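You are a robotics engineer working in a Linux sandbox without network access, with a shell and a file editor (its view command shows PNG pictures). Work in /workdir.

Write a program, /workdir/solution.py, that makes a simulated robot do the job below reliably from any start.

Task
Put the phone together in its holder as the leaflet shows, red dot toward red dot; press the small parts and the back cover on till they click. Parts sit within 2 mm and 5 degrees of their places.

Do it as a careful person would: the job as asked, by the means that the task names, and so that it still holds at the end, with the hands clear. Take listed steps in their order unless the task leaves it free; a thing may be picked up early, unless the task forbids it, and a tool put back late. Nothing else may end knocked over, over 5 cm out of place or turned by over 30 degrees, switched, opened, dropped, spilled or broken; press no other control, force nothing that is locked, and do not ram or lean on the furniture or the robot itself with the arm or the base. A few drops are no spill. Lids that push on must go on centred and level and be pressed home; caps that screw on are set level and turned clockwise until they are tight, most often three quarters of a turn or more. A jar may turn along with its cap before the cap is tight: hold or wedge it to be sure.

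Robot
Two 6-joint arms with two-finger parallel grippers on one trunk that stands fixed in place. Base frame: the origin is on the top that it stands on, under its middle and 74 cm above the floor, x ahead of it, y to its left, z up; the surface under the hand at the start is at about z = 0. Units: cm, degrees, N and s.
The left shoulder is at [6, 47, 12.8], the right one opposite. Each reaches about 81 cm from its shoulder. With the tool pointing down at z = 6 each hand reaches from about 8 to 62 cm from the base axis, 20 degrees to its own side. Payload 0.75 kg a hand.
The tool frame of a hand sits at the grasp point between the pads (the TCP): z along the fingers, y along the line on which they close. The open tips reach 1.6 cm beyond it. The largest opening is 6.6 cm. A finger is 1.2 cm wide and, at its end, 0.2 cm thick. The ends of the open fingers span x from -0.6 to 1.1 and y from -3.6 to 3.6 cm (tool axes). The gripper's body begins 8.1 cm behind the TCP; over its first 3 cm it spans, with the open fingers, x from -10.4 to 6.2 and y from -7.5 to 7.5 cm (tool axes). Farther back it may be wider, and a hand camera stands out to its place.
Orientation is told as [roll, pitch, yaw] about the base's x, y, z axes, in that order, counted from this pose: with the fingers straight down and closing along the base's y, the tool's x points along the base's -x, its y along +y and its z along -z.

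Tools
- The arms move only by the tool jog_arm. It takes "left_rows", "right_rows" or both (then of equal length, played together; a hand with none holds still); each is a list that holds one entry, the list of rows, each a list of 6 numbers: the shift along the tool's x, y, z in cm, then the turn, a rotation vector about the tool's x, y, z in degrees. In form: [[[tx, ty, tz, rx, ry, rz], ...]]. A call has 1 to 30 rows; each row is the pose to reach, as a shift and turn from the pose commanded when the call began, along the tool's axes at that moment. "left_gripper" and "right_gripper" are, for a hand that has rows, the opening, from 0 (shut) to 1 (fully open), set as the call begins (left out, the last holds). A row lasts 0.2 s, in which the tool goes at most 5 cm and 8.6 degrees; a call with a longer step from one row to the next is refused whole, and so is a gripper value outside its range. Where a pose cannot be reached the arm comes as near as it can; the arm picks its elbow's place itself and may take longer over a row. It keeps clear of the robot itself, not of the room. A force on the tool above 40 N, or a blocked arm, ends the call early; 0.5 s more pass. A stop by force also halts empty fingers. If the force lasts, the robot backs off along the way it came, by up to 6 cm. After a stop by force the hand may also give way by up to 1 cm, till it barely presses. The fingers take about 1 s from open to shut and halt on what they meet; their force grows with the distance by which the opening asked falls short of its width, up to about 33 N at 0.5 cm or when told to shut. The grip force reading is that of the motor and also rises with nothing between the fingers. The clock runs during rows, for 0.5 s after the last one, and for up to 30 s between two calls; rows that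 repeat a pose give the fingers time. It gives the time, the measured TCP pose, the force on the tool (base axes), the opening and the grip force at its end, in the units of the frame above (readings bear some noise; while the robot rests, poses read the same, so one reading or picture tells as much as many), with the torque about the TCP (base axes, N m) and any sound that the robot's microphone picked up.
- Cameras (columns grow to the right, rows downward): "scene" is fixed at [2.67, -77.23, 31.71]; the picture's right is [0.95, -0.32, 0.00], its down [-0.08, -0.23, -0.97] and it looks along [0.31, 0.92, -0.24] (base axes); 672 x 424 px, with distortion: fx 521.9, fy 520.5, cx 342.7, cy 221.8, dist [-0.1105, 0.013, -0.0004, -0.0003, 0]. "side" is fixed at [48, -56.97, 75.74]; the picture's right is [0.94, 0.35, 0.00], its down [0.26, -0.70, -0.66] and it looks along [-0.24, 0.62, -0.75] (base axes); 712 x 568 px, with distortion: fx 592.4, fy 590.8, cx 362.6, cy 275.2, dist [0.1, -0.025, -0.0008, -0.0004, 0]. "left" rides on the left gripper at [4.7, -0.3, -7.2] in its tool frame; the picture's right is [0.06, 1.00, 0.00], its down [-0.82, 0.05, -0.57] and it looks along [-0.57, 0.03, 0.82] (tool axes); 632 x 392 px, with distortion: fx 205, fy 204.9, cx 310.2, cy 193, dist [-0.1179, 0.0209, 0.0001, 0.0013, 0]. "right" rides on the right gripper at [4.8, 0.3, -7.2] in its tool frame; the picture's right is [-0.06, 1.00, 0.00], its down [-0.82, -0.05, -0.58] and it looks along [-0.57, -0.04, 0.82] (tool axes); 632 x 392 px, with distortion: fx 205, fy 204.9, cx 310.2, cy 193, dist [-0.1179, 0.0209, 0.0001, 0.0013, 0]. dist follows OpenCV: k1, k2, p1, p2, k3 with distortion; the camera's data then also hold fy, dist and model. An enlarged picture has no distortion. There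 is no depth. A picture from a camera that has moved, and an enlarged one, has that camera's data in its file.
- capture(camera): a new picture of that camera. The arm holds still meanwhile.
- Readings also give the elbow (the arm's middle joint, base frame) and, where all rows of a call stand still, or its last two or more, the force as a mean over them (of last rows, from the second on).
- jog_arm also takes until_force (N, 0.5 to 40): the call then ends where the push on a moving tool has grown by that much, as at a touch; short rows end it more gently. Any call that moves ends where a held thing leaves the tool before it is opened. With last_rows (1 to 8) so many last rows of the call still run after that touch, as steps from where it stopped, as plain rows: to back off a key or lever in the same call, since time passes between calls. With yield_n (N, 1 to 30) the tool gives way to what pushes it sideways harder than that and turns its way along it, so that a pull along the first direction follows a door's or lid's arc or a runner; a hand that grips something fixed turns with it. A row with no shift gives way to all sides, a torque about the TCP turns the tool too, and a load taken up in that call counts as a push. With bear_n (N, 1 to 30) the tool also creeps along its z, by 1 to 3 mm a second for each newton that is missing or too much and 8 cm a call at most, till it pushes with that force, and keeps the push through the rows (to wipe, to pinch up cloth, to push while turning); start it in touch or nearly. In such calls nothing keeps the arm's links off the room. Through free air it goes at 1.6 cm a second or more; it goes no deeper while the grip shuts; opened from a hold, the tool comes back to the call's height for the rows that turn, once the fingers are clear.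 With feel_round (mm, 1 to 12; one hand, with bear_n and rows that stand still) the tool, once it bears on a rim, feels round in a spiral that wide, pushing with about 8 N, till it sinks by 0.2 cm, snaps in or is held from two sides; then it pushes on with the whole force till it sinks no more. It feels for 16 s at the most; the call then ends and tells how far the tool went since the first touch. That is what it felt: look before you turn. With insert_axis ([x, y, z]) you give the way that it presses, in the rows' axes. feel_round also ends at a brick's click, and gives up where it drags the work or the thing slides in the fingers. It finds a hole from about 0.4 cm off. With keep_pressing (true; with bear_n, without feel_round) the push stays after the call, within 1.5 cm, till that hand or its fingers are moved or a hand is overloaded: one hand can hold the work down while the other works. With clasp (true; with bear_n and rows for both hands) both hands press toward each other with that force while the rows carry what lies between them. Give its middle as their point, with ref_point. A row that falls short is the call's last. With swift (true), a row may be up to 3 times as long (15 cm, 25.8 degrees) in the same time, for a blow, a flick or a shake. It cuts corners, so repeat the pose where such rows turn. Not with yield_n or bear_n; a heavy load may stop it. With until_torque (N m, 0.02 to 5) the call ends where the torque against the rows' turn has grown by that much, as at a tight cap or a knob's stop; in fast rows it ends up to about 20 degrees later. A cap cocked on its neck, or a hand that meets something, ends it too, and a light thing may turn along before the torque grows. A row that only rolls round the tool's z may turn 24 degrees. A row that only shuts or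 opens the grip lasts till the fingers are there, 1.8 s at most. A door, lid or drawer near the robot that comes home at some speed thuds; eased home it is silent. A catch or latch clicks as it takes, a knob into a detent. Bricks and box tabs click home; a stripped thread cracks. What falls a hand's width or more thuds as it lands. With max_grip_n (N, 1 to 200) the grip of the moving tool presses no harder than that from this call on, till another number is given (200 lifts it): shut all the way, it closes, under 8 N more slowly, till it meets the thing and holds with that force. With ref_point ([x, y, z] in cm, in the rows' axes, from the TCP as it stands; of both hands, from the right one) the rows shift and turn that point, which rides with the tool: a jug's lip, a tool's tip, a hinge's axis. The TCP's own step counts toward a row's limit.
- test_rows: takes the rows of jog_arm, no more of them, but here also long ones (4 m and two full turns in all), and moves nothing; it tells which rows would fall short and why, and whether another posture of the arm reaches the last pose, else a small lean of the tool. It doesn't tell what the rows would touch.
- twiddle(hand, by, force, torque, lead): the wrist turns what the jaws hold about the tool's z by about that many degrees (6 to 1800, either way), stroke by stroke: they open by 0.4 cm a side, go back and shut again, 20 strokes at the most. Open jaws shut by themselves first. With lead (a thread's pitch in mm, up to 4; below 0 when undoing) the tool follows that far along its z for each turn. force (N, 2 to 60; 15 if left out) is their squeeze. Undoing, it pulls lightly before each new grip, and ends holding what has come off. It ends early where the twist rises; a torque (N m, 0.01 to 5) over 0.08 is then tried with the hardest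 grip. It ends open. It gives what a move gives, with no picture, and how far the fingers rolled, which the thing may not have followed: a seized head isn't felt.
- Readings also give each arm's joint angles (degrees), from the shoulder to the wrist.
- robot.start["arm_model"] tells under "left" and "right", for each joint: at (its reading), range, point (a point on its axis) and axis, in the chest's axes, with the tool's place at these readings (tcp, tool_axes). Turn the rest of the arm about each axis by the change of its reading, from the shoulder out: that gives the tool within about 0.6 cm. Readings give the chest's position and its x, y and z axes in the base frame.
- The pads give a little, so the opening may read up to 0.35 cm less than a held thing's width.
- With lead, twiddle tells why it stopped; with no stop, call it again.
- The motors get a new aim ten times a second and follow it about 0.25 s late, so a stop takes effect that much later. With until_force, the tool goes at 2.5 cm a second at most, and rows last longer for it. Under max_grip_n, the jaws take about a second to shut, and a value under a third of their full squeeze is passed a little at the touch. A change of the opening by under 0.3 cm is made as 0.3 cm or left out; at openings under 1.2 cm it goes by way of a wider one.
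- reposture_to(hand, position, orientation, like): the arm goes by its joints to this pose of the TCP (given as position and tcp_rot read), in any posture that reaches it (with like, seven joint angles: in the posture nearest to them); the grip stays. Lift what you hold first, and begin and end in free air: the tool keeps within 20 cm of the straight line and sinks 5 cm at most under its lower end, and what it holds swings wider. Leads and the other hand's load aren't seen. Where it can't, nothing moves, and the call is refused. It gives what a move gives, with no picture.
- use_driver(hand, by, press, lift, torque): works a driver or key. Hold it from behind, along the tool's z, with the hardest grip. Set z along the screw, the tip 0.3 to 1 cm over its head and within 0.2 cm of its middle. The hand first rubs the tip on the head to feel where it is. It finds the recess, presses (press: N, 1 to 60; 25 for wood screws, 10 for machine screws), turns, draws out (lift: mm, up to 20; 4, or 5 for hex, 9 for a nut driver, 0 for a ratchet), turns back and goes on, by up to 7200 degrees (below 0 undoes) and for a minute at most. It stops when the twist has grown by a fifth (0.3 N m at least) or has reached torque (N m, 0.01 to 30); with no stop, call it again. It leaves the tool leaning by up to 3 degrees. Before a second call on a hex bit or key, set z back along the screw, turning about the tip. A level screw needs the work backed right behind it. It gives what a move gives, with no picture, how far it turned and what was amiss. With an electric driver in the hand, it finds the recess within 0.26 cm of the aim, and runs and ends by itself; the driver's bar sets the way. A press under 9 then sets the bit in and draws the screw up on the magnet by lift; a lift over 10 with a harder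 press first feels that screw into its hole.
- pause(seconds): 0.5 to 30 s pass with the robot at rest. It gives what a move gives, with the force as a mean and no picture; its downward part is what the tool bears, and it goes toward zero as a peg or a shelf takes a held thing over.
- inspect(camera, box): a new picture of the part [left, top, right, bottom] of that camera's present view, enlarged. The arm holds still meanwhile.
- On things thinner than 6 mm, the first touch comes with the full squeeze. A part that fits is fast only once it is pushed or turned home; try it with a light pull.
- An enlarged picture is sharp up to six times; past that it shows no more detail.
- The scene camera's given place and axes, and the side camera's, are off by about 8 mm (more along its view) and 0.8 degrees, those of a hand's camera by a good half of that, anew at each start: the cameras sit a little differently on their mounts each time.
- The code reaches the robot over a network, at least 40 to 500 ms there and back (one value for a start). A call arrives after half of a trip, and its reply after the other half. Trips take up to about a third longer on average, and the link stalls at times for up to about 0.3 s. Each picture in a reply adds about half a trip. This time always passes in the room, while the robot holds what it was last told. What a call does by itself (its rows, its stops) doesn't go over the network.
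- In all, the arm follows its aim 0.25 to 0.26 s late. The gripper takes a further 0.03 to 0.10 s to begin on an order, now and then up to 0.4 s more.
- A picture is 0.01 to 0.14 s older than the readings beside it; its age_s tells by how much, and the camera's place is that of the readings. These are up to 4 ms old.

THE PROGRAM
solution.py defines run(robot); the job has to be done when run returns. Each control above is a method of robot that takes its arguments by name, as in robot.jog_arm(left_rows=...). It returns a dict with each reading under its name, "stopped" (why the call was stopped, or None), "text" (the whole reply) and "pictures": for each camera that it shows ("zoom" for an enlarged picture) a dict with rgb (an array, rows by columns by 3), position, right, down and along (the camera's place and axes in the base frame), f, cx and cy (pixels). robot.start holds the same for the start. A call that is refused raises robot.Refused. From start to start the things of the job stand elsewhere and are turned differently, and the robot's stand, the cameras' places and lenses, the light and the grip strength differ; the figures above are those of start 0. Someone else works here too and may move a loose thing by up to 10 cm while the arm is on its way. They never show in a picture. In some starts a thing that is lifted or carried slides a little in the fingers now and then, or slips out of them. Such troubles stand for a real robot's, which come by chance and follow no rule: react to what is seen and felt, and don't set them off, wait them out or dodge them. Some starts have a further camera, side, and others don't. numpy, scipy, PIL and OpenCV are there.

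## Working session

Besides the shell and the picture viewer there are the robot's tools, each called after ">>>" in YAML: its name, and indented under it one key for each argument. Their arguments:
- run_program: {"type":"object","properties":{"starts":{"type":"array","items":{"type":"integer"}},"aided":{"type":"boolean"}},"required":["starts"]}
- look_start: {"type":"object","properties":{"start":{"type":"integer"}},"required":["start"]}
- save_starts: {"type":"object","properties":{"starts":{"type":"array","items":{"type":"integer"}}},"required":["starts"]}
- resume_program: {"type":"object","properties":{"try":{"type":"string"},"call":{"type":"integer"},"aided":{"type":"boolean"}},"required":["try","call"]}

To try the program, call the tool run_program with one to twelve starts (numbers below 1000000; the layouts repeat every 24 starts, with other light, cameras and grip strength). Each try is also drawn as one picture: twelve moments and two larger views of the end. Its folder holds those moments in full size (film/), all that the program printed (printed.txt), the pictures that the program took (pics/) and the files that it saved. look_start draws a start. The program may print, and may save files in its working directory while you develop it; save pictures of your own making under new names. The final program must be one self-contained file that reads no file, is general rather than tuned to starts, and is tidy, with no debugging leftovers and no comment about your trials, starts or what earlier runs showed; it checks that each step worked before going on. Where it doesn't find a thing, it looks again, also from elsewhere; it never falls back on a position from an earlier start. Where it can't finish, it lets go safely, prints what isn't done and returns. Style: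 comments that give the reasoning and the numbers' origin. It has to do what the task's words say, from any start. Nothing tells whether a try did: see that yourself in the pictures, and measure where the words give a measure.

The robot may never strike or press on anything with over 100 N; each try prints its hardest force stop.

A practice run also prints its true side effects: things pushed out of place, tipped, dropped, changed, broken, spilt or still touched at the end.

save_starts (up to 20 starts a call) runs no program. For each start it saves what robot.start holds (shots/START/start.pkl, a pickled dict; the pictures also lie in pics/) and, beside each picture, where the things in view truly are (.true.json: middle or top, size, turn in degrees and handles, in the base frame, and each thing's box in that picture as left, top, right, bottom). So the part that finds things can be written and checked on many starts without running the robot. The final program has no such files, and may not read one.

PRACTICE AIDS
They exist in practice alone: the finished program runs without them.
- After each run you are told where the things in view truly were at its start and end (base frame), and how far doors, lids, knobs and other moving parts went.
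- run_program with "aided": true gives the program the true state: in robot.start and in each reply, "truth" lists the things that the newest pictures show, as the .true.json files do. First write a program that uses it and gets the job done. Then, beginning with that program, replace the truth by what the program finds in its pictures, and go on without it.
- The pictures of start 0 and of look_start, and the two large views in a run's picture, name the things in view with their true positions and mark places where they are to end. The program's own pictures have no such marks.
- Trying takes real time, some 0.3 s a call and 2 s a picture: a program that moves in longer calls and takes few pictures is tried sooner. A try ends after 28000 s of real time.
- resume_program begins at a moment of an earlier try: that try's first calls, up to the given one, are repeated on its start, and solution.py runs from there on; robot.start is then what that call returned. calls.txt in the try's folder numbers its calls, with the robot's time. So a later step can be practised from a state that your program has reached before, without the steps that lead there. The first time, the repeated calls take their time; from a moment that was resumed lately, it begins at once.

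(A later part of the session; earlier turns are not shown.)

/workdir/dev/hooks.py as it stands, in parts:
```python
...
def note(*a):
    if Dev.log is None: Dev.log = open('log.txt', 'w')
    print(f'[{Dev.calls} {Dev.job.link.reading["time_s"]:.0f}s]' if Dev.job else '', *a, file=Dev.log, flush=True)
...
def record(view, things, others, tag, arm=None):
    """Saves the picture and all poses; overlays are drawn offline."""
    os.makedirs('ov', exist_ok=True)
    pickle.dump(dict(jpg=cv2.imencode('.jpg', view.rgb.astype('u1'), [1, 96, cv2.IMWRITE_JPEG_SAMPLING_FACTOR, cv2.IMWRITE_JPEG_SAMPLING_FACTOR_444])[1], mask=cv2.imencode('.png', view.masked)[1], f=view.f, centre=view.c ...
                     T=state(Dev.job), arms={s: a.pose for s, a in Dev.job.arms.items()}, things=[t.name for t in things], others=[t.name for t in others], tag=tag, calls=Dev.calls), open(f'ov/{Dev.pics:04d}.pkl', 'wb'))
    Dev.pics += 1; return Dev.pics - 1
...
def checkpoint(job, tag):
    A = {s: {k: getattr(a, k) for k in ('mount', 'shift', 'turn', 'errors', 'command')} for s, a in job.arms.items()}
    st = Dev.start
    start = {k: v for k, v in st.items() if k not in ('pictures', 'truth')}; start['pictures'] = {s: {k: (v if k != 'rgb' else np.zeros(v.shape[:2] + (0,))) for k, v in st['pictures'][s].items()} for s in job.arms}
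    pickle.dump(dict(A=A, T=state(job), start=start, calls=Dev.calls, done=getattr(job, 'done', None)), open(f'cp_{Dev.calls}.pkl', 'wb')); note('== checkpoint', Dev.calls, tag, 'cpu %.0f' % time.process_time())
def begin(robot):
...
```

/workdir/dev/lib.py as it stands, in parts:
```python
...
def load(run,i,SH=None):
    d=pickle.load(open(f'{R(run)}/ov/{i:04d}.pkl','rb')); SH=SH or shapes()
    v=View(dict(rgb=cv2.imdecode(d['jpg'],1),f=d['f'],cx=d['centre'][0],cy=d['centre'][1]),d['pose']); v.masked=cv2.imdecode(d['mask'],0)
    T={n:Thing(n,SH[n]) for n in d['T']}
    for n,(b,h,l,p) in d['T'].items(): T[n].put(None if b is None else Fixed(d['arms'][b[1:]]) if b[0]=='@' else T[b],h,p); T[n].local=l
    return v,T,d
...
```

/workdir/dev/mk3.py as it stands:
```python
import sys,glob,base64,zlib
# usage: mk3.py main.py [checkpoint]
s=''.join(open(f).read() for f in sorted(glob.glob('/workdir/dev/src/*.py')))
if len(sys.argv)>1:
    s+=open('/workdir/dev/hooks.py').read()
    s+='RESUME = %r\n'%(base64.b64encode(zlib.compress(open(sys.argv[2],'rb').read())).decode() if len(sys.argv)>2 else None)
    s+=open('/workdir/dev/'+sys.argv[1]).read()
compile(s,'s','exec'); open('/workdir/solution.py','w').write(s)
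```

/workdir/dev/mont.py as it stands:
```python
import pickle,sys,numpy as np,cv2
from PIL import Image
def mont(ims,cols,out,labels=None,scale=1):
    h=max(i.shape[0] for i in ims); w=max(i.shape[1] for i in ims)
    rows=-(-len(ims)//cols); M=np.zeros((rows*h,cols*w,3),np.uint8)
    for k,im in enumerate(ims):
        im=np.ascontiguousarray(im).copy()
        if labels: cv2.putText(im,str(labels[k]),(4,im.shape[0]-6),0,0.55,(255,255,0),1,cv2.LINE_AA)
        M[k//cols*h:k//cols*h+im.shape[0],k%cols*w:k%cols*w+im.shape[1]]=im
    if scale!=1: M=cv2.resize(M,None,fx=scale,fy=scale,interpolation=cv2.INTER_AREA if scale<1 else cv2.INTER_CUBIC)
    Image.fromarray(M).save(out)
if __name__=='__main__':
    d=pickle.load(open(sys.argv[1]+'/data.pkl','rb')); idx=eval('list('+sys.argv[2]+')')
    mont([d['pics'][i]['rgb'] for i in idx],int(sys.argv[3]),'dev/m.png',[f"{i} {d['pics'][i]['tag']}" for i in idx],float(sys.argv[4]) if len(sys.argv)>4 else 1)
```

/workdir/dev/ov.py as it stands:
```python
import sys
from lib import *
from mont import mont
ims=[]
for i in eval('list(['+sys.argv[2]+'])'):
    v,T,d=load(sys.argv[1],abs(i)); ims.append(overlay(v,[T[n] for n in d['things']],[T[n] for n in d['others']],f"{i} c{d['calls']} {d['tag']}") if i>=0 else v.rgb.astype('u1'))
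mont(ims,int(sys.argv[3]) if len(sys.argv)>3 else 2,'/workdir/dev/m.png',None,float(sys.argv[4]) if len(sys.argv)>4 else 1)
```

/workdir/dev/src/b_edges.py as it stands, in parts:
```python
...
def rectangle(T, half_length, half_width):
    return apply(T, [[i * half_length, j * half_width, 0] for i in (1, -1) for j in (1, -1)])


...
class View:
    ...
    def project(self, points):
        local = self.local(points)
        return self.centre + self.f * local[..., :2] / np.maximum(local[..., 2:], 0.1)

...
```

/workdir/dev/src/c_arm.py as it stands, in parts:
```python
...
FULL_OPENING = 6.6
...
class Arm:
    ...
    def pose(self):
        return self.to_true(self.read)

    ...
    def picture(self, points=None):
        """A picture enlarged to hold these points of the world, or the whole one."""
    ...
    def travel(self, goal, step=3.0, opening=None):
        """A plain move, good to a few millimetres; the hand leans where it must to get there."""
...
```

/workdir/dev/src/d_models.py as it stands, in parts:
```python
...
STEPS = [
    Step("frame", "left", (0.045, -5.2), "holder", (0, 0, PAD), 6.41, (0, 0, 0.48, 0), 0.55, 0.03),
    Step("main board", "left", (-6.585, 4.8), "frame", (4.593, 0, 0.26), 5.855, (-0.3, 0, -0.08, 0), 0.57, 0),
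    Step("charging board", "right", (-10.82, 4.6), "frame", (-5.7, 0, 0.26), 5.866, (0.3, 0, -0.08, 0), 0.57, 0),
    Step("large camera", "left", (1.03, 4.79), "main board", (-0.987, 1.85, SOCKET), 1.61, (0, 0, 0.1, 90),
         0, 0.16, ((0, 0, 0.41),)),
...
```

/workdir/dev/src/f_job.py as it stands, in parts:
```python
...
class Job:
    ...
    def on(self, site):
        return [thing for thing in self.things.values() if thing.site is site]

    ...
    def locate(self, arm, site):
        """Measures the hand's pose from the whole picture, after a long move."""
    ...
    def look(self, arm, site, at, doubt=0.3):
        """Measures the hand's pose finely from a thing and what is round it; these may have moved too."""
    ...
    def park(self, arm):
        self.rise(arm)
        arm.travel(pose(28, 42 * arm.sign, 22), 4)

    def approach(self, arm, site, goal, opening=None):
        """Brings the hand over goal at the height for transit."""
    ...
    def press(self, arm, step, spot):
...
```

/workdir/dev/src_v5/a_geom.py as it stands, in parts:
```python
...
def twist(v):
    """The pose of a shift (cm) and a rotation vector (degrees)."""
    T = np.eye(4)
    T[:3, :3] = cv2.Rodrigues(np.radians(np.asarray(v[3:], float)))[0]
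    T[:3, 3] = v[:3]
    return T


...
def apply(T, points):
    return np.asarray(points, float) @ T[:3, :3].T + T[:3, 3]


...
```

```bash
cd /workdir/dev; python3 - <<'E'
from lib import *
from mont import mont
ims=[]
for r,i in (('063',19),('063',22),('063',23),('063',26),('063',27),('064',4)):
    v,T,d=load(r,i); im=np.pad(v.rgb.astype('u1'),((100,100),(100,100),(0,0))); c=[]
    for x in (4.06,-4.06):
        p=np.clip(v.project(apply(T['connector strip'].pose,[x,0,0])).astype(int),0,v.size)+100
        c.append(im[p[1]-50:p[1]+50,p[0]-65:p[0]+65])
    ims.append(np.vstack(c))
mont(ims,3,'m.png',None,3.6)
E
grep -h push ../runs/05[247]*/log.txt | cut -c1-220
```

```text
[405 647s]      push True from [30.97  5.37  3.09] (-2 8 -23|3) (-3 9 -25|6) (-4 8 -28|10) (-3 3 -38|16) (-4 9 -26|0)
[510 843s]      push True from [30.88  3.28  3.04] (-3 10 -20|5) (-2 10 -22|6) (-3 12 -25|9) (-1 9 -33|14) (1 7 -30|0)
[616 999s]      push True from [27.62  4.45  2.85] (0 0 -18|5) (-2 -5 -19|8) (-3 -5 -22|10) (-5 -6 -25|13) (-5 -2 -32|17) (-12 -12 -7|-1)
[709 1171s]      push True from [30.32 14.83  3.2 ] (-6 -9 -22|6) (-3 -6 -25|10) (-7 -12 -26|12) (-7 -10 -29|13) (-1 -14 -5|0)
[800 1344s]      push True from [27.33 14.69  3.18] (-5 -6 -17|4) (-4 -3 -23|11) (-6 -6 -25|10) (-4 1 -29|13) (0 -13 -22|-1)
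```

View /workdir/dev/m.png

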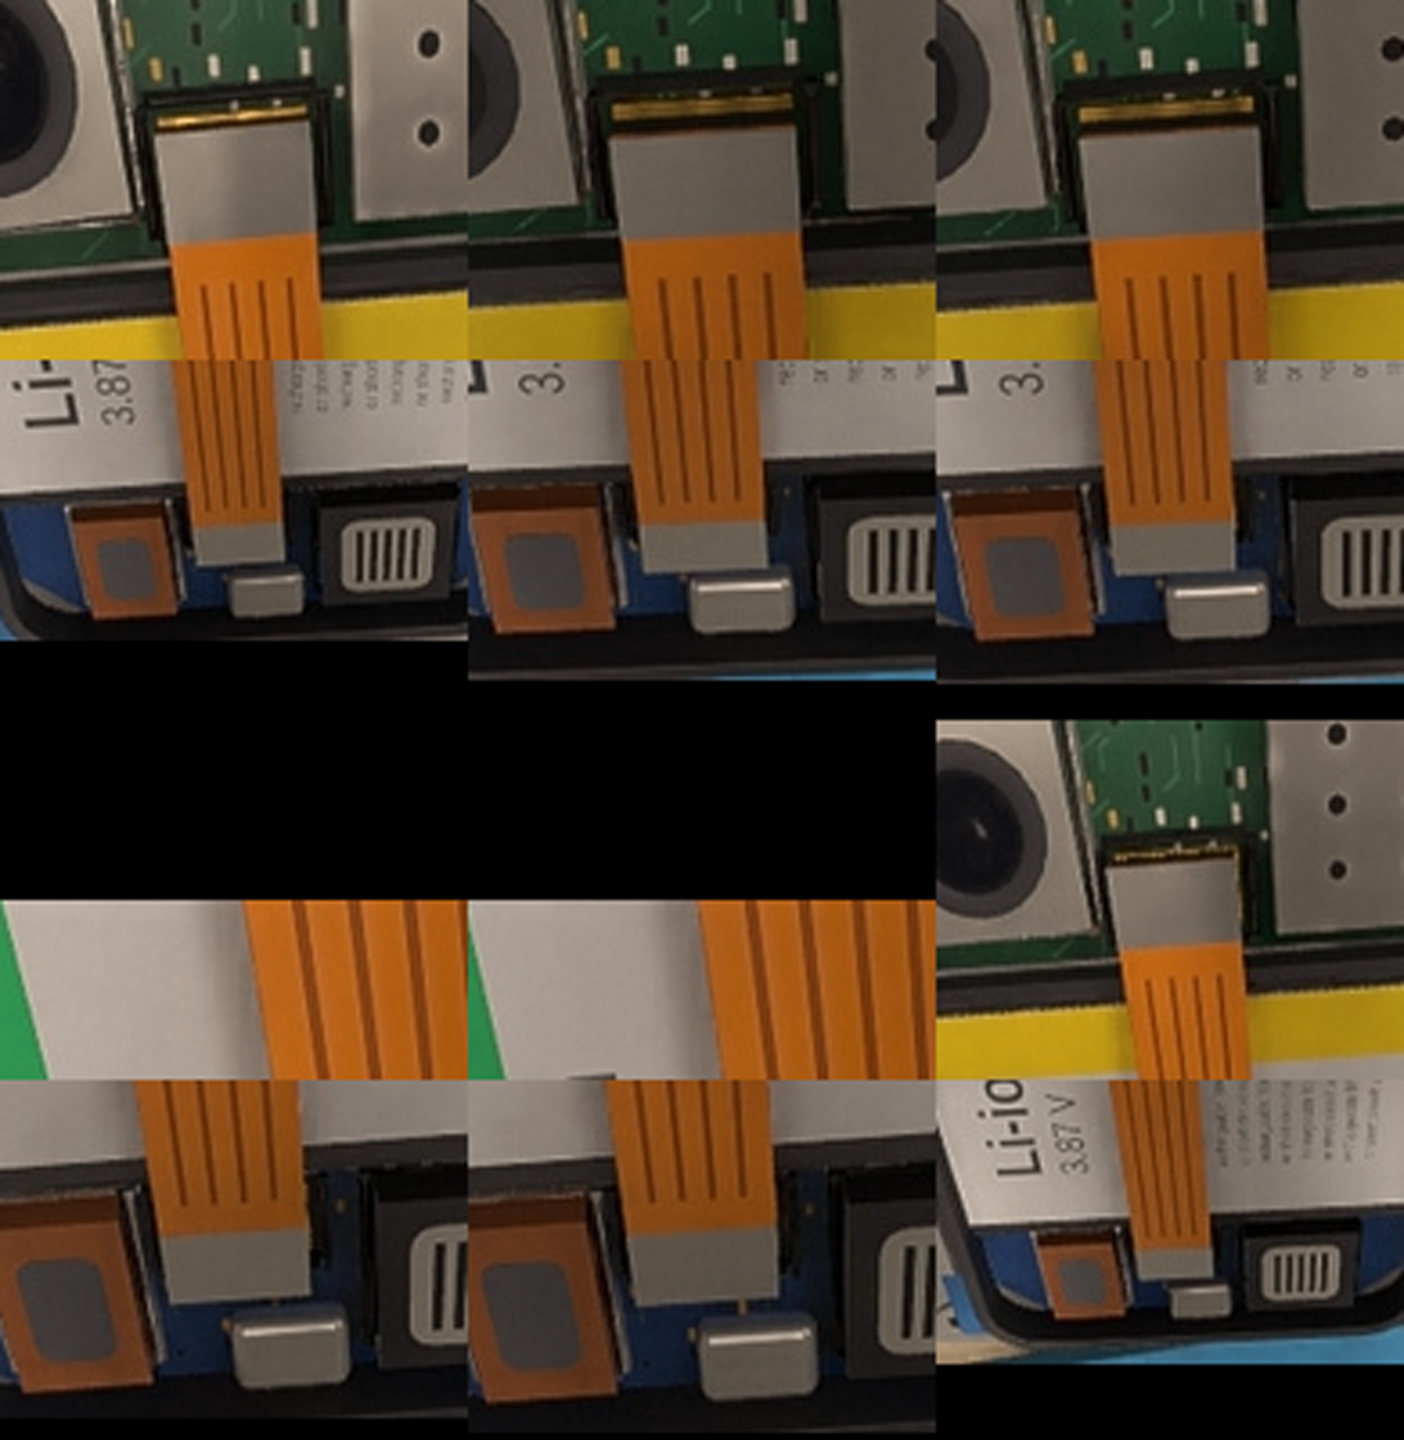

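```bash
cd /workdir/dev; cat > r2.py <<'E'
def run(robot):
    job=begin(robot); a=job.arms['right']
    try:
        for spot in ((0,0,0.025),(4.06,0,0.04),(-4.06,0,0.04),(2,0,0.025),(-2,0,0.025)):
            r=job.press(a,STEPS[9],spot); note('pressed',spot,r); checkpoint(job,'x')
    finally: checkpoint(job,'end')
E
python3 mk3.py r2.py ../runs/064_start0/cp_1067.pkl
```

```text
(no output)
```

>>> resume_program:
  try: "064_start0"
  call: 1067

```text
start 0: the program ran to its end; ended at 1993 s after 161 calls; force stops 0; side effects: none; picture: runs/065_start0/film.png
truly, at the start (base frame, cm): phone frame middle [28.1, 29.3, 1.8], turned -79.0 degrees; main board middle [36.6, 37.7, 1.5], turned -79.0 degrees; charging board middle [33.8, -10.2, 1.6], turned -84.0 degrees; phone battery middle [25.6, -30.5, 1.6], turned -84.0 degrees; large camera middle [38.1, 30.3, 1.6], turned -79.0 degrees; small camera middle [39.1, 24.8, 1.6], turned -79.0 degrees; loudspeaker middle [32.0, -15.8, 1.6], turned -84.0 degrees; vibration motor middle [36.8, -15.3, 1.6], turned -84.0 degrees; board shield middle [37.8, -25.9, 1.4], turned -84.0 degrees; connector strip middle [33.0, -26.3, 1.3], turned -84.0 degrees; back cover middle [24.2, -16.8, 1.5], turned -84.0 degrees; blue parts board middle [30.3, -21.4, 0.7], turned -84.0 degrees; blue parts board middle [33.2, 30.4, 0.7], turned -79.0 degrees; leaflet middle [62.0, 4.0, 13.3], turned -87.0 degrees
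truly, at the end (base frame, cm): phone frame middle [28.9, 8.5, 2.4], turned -90.0 degrees; main board middle [28.8, 3.8, 2.4], turned -90.0 degrees; charging board middle [28.9, 14.1, 2.4], turned -90.0 degrees; phone battery middle [28.8, 9.5, 2.5], turned -90.0 degrees; large camera middle [30.7, 4.8, 2.6], turned -88.0 degrees; small camera middle [30.7, 2.9, 2.6], turned -90.0 degrees; loudspeaker middle [27.4, 14.0, 2.5], turned -90.0 degrees; vibration motor middle [30.5, 14.0, 2.5], turned -90.0 degrees; board shield middle [27.2, 4.2, 2.5], turned -90.0 degrees; connector strip middle [29.1, 9.5, 2.7], turned -91.0 degrees; back cover middle [24.1, -16.8, 1.5], turned -85.0 degrees; blue parts board middle [33.2, 30.4, 0.7], turned -79.0 degrees; leaflet middle [62.0, 4.0, 13.3], turned -87.0 degrees; blue parts board middle [30.2, -21.5, 0.7], turned -85.0 degrees
```

```bash
cd /workdir; cat runs/065_start0/log.txt | grep -E "REPLY|measure|push|pressed" | cut -c1-250; cat runs/065_start0/printed.txt
```

```text
[1088 1768s]      push False from [29.21 10.25  3.01] (3 4 -9|6) (1 0 -14|8) (0 0 -15|11) (3 0 -18|14) (3 0 -18|18) (3 0 -19|22) (3 0 -19|21) (3 0 -20|24) (3 2 -21|32) (3 2 -21|33) (-9 -11 -6|1)
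[1092 1773s]   measure connector strip in frame 2 share 0.98 off [ 0.05 -0.05  0.01  0.15  0.64 -0.41] local [-1.05  0.24  0.75]
[1092 1773s] pressed (0, 0, 0.025) False
[1119 1822s]      push False from [29.23  6.09  2.91] (-2 -7 -20|5) (-2 -7 -21|11) (-2 -6 -21|11) (-1 -7 -22|16) (-1 -6 -23|18) (0 -6 -23|21) (0 -4 -24|25) (0 -5 -24|26) (0 -5 -25|32) (0 -6 -25|27) (0 -6 -19|1)
[1123 1827s]   measure connector strip in frame 6 share 0.99 off [-0.01 -0.05  0.01  0.02  0.47 -1.14] local [-1.1   0.24  0.75]
[1123 1827s] pressed (4.06, 0, 0.04) False
[1151 1870s]      push False from [29.06 14.33  3.16] (-3 -12 -22|7) (-3 -12 -23|10) (-4 -13 -23|13) (-4 -13 -24|14) (-4 -13 -25|17) (-4 -13 -26|20) (-5 -13 -26|21) (-5 -13 -27|28) (-5 -10 -28|28) (-5 -10 -28|31) (0 -9 -17|-1)
[1155 1875s]   measure connector strip in frame 10 share 1.00 off [ 0.   -0.01 -0.01 -0.03  0.35 -1.36] local [-1.09  0.28  0.73]
[1155 1875s] pressed (-4.06, 0, 0.04) False
[1187 1929s]      push False from [29.22  8.28  2.91] (2 -1 -9|5) (2 -4 -9|7) (1 -6 -10|10) (1 -6 -11|15) (1 -6 -12|18) (1 -6 -12|19) (1 -5 -13|25) (0 -5 -13|26) (0 -5 -14|26) (0 -5 -14|32) (0 -1 -8|3)
[1191 1935s]   measure connector strip in frame 14 share 0.98 off [ 0.04 -0.05  0.    0.1   0.59 -1.29] local [-1.05  0.25  0.74]
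[1191 1935s] pressed (2, 0, 0.025) False
[1224 1987s]      push False from [29.1  12.28  3.1 ] (0 -4 -18|6) (-1 -7 -20|7) (-1 -7 -22|11) (-2 -6 -23|13) (-2 -6 -24|16) (-2 -6 -24|19) (-2 -6 -24|23) (-2 -6 -24|22) (-2 -5 -25|28) (-2 -6 -25|30) (-7 -13 -12|-1)
[1228 1992s]   measure connector strip in frame 18 share 0.99 off [ 0.06 -0.02  0.   -0.04  0.71 -0.52] local [-1.04  0.27  0.74]
[1228 1992s] pressed (-2, 0, 0.025) False
```

```bash
cd /workdir/dev; cat > r2.py <<'E'
def run(robot):
    job=begin(robot); h=job.holder; F=job.things['frame'].pose; part=job.things['connector strip']
    for side,x,yaw in (('right',4.06,180),('left',-4.06,0)):
        a=job.arms[side]
        job.approach(a,h,F@pose(x,0,4,yaw),FULL_OPENING)
        for dx,z,lean,turn in ((1,3.5,15,0),(2,3.5,35,0),(2,3.5,48,0),(2,3.5,40,30),(2,3.5,40,-30),(1,3.5,10,80*a.sign),(1,3.5,35,80*a.sign)):
            goal=part.pose@pose(x,0,0,yaw+turn)@pose(-dx,0,z-0.7)@twist([0,0,0,0,-lean,0])
            try:
                a.travel(goal,1.5); job.locate(a,h); v=job.look(a,h,part)
                v=a.picture(rectangle(part.pose@pose(x),1,1)); record(v,job.on(h),[],'close')
            except Trouble as e: note('TROUBLE',e)
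        a.travel(F@pose(x,0,5,yaw)); job.park(a)
E
python3 mk3.py r2.py ../runs/064_start0/cp_1067.pkl
```

```text
(no output)
```

>>> resume_program:
  try: "064_start0"
  call: 1067

```text
start 0: the program ran to its end; ended at 1831 s after 78 calls; force stops 0; side effects: none; picture: runs/066_start0/film.png
truly, at the start (base frame, cm): phone frame middle [28.1, 29.3, 1.8], turned -79.0 degrees; main board middle [36.6, 37.7, 1.5], turned -79.0 degrees; charging board middle [33.8, -10.2, 1.6], turned -84.0 degrees; phone battery middle [25.6, -30.5, 1.6], turned -84.0 degrees; large camera middle [38.1, 30.3, 1.6], turned -79.0 degrees; small camera middle [39.1, 24.8, 1.6], turned -79.0 degrees; loudspeaker middle [32.0, -15.8, 1.6], turned -84.0 degrees; vibration motor middle [36.8, -15.3, 1.6], turned -84.0 degrees; board shield middle [37.8, -25.9, 1.4], turned -84.0 degrees; connector strip middle [33.0, -26.3, 1.3], turned -84.0 degrees; back cover middle [24.2, -16.8, 1.5], turned -84.0 degrees; blue parts board middle [30.3, -21.4, 0.7], turned -84.0 degrees; blue parts board middle [33.2, 30.4, 0.7], turned -79.0 degrees; leaflet middle [62.0, 4.0, 13.3], turned -87.0 degrees
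truly, at the end (base frame, cm): phone frame middle [28.9, 8.5, 2.4], turned -90.0 degrees; main board middle [28.9, 3.8, 2.4], turned -90.0 degrees; charging board middle [28.9, 14.1, 2.4], turned -90.0 degrees; phone battery middle [28.9, 9.5, 2.5], turned -90.0 degrees; large camera middle [30.7, 4.8, 2.6], turned -88.0 degrees; small camera middle [30.7, 2.9, 2.6], turned -90.0 degrees; loudspeaker middle [27.5, 14.1, 2.5], turned -90.0 degrees; vibration motor middle [30.5, 14.1, 2.5], turned -90.0 degrees; board shield middle [27.3, 4.2, 2.5], turned -90.0 degrees; connector strip middle [29.2, 9.5, 2.7], turned -90.0 degrees; back cover middle [24.1, -16.8, 1.5], turned -85.0 degrees; blue parts board middle [33.2, 30.4, 0.7], turned -79.0 degrees; blue parts board middle [30.2, -21.5, 0.7], turned -85.0 degrees
```

```bash
cd /workdir; cat runs/066_start0/log.txt | cut -c1-250; cat runs/066_start0/printed.txt; cd dev; python3 ov.py 066 "-2,-5,-8,-11,-14,-20,-23,-26,-29,-32,-35,-41" 3 0.9
```

```text
[1073 1741s]   locate right holder True 0 share 0.80 shift [ 0.15  0.3  -0.13] turn [-0.74 -1.25  3.26]
[1074 1741s]   look right holder 1 share 0.89 shift [ 0.17  0.3  -0.16] turn [-0.8  -1.35  3.17] z 5.27 | fram 0.91 [0 2 0] | main 0.62 [ 2 -2  3] | char 0.64 [3 0 1] | conn 0.98 [-1 -1  1]
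[1078 1745s]   locate right holder True 3 share 0.75 shift [-0.06  0.33 -0.22] turn [-0.83 -1.22  3.59]
[1079 1745s]   look right holder 4 share 0.87 shift [-0.03  0.36 -0.27] turn [-0.74 -1.3   3.55] z 5.41 | fram 0.69 [-1  3  1] | main 0.69 [ 0 -2  4] | char 0.63 [2 0 1] | conn 0.99 [-6 -1  1]
[1083 1750s]   locate right holder True 6 share 0.73 shift [-0.19  0.37 -0.3 ] turn [-0.98 -1.09  3.71]
[1084 1750s]   look right holder 7 share 0.86 shift [-0.15  0.44 -0.37] turn [-0.91 -1.23  3.67] z 5.56 | fram 0.82 [-1  5  0] | main 0.40 [ 2 -2  0] | char 0.49 [ 2 -1  0] | conn 1.00 [-9 -1  1]
[1088 1755s]   locate right holder True 9 share 0.75 shift [-0.    0.31 -0.38] turn [-0.9  -1.4   3.04]
[1089 1755s]   look right holder 10 share 0.86 shift [-0.01  0.36 -0.43] turn [-0.87 -1.67  3.24] z 5.38 | fram 0.78 [ 0 -3  1] | main 0.38 [1 0 1] | char 0.24 [1 2 1] | conn 0.98 [-5 -1 -1]
[1093 1761s]   locate right holder True 12 share 0.76 shift [-0.15  0.47 -0.01] turn [-0.61 -0.9   4.14]
[1094 1761s]   look right holder 13 share 0.88 shift [-0.11  0.51 -0.08] turn [-0.6  -0.96  3.64] z 6.12 | fram 0.63 [ 0  4 -1] | main 0.53 [ 0 -4  0] | char 0.70 [ 1 -2  1] | conn 0.98 [-4  0  4]
[1098 1767s]   locate right holder True 15 share 0.78 shift [0.12 0.5  0.05] turn [-0.9  -0.73  2.86]
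[1099 1767s]   look right holder 16 share 0.89 shift [ 0.11  0.4  -0.01] turn [-0.49 -0.83  2.91] z 5.62 | fram 0.80 [ 2  3 -2] | main 0.72 [ 2 -2  0] | char 0.85 [ 4 -1  2] | conn 0.96 [6 1 1]
[1103 1771s]   locate right holder True 18 share 0.78 shift [0.02 0.61 0.19] turn [-0.55 -0.67  3.24]
[1104 1771s]   look right holder 19 share 0.89 shift [0.05 0.57 0.16] turn [-0.34 -0.6   3.37] z 5.55 | fram 0.67 [ 2  4 -1] | main 0.80 [ 3 -3  0] | char 0.70 [ 4  2 -1] | conn 0.96 [6 3 6]
[1112 1788s]   locate left holder True 21 share 0.77 shift [-0.07  0.25 -0.57] turn [ 2.46 -3.35 -3.13]
[1113 1788s]   look left holder 22 share 0.85 shift [-0.14  0.25 -0.58] turn [ 2.57 -3.69 -3.15] z 5.57 | fram 0.79 [5 3 0] | main 0.31 [0 0 2] | char 0.54 [3 0 0] | conn 0.99 [12 -2  0]
[1117 1793s]   locate left holder True 24 share 0.80 shift [-0.81  0.24 -0.87] turn [ 2.99 -3.76 -3.11]
[1118 1793s]   look left holder 25 share 0.90 shift [-0.82  0.36 -0.91] turn [ 3.04 -3.83 -3.33] z 5.24 | fram 0.82 [ 0  4 -2] | main 0.86 [-5 -1  4] | char 0.58 [-2 -1  0] | conn 1.00 [ 9 -2  1]
[1122 1797s]   locate left holder True 27 share 0.71 shift [-1.35  0.15 -1.07] turn [ 3.3  -3.28 -3.17]
[1123 1797s]   look left holder 28 share 0.86 shift [-1.41  0.28 -1.15] turn [ 3.17 -3.5  -3.24] z 5.41 | fram 0.91 [ 0  2 -1] | main 0.82 [-6 -3  1] | char 0.52 [-4 -1  0] | conn 0.98 [ 8 -2  1]
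[1127 1802s]   locate left holder False 30 share 0.29 shift [-1.41  0.28 -1.15] turn [ 3.17 -3.5  -3.24]
[1128 1802s] TROUBLE the left hand lost sight of the holder
[1131 1808s]   locate left holder True 31 share 0.69 shift [-0.99  0.57 -1.17] turn [ 3.02 -3.5  -3.15]
[1132 1808s]   look left holder 32 share 0.83 shift [-1.    0.64 -1.25] turn [ 2.78 -3.48 -3.03] z 5.48 | fram 0.75 [ 2 -4  0] | main 0.30 [-5  0  2] | char 0.38 [-3  2  0] | conn 0.98 [ 6 -1  1]
[1136 1817s]   locate left holder True 34 share 0.23 shift [ 0.1  -0.03 -0.33] turn [ 2.58 -3.86 -3.09]
[1137 1817s]   look left holder 35 share 0.89 shift [ 0.13 -0.06 -0.27] turn [ 2.43 -3.76 -3.29] z 7.26 | fram 0.81 [ 4  5 -1] | main 0.43 [ 0 -4  1] | char 0.78 [2 0 0] | conn 0.99 [ 5 -2 -1]
[1141 1821s]   locate left holder True 37 share 0.75 shift [-0.2  -0.79  0.16] turn [ 2.39 -3.39 -3.93]
[1142 1821s]   look left holder 38 share 0.88 shift [-0.21 -0.75  0.12] turn [ 2.35 -3.59 -4.21] z 6.09 | fram 0.82 [ 0  4 -5] | main 0.45 [-1 -2  3] | char 0.83 [ 2 -1  1] | conn 0.97 [5 0 0]Traceback (most recent call last):
  File "/workdir/dev/ov.py", line 6, in <module>
    v,T,d=load(sys.argv[1],abs(i)); ims.append(overlay(v,[T[n] for n in d['things']],[T[n] for n in d['others']],f"{i} c{d['calls']} {d['tag']}") if i>=0 else v.rgb.astype('u1'))
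          ~~~~^^^^^^^^^^^^^^^^^^^^
  File "/workdir/dev/lib.py", line 14, in load
    d=pickle.load(open(f'{R(run)}/ov/{i:04d}.pkl','rb')); SH=SH or shapes()
                  ~~~~^^^^^^^^^^^^^^^^^^^^^^^^^^^^^^^^^
FileNotFoundError: [Errno 2] No such file or directory: '/workdir/runs/066_start0/ov/0041.pkl'
```

View /workdir/dev/m.png

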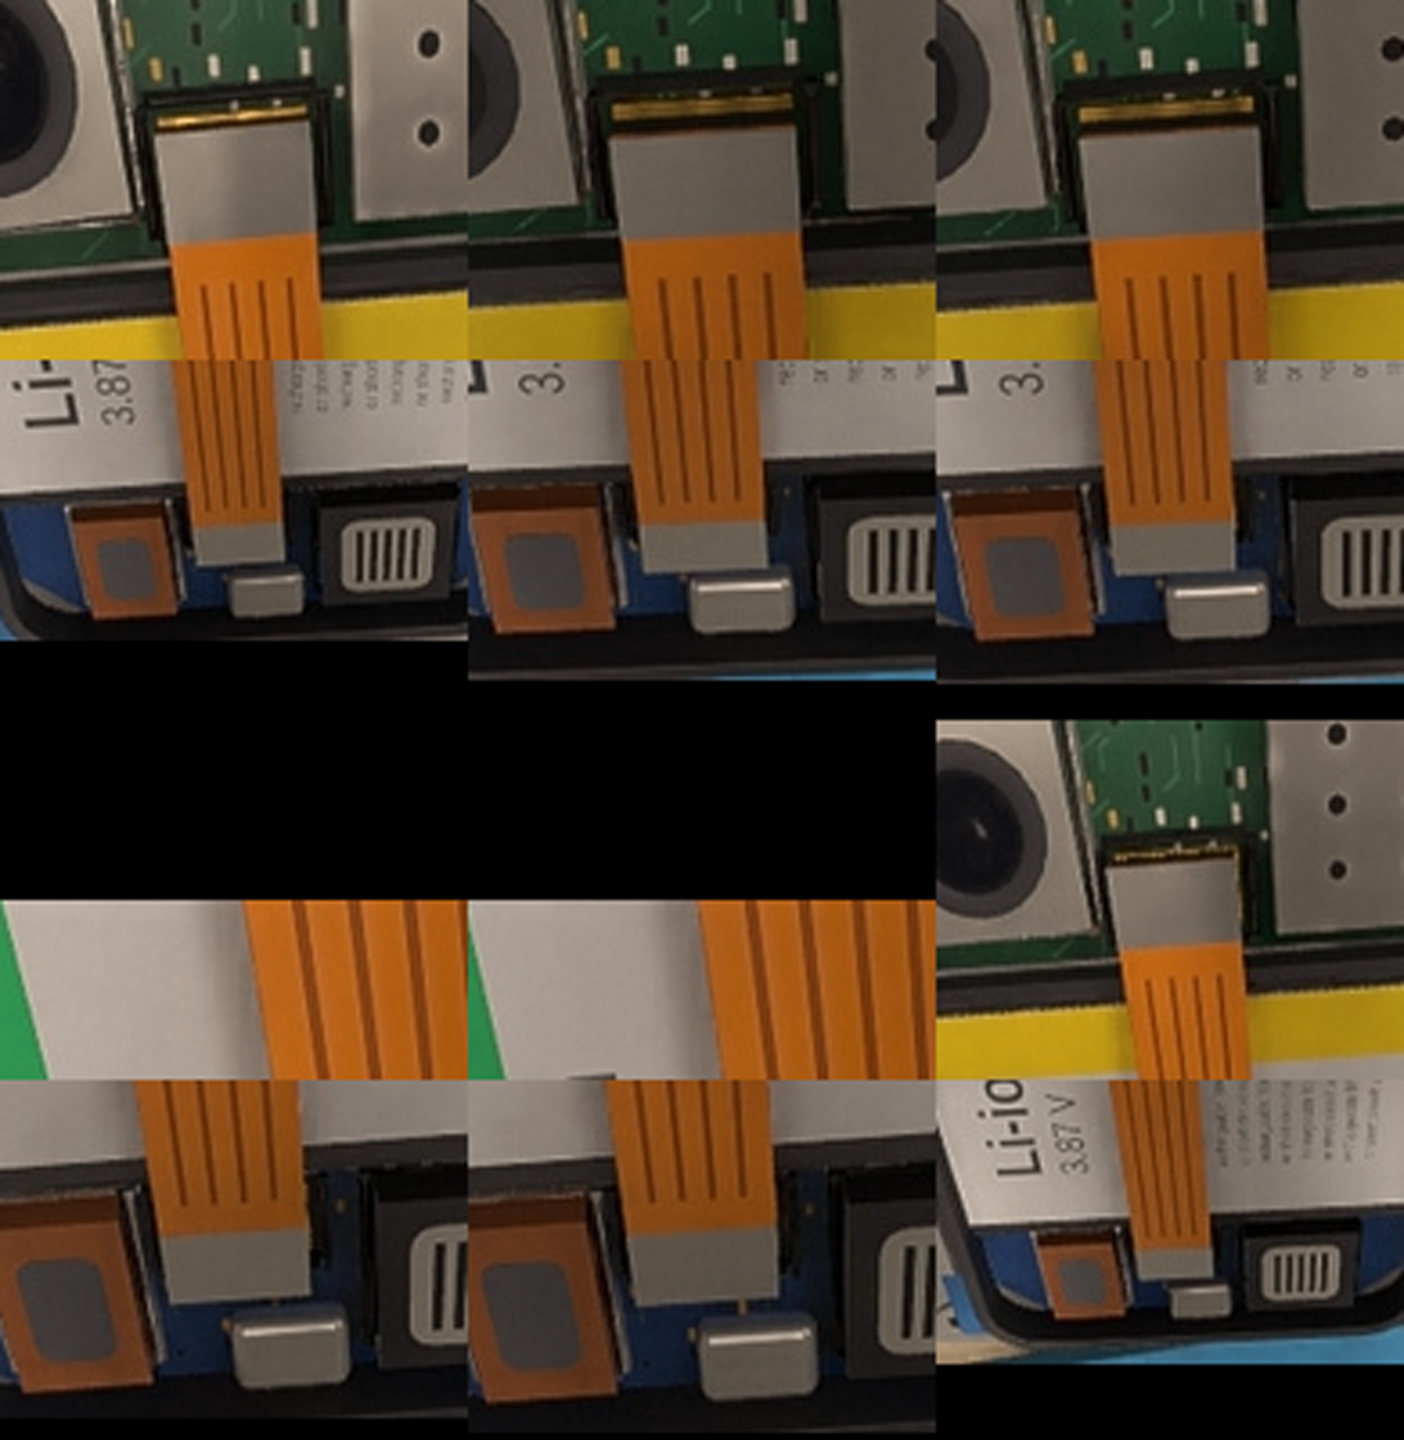

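```bash
cd /workdir/dev; python3 ov.py 066 "-5,-8,-17,-20,-26,-29,-36,-39" 2 1.15
```

```text
(no output)
```

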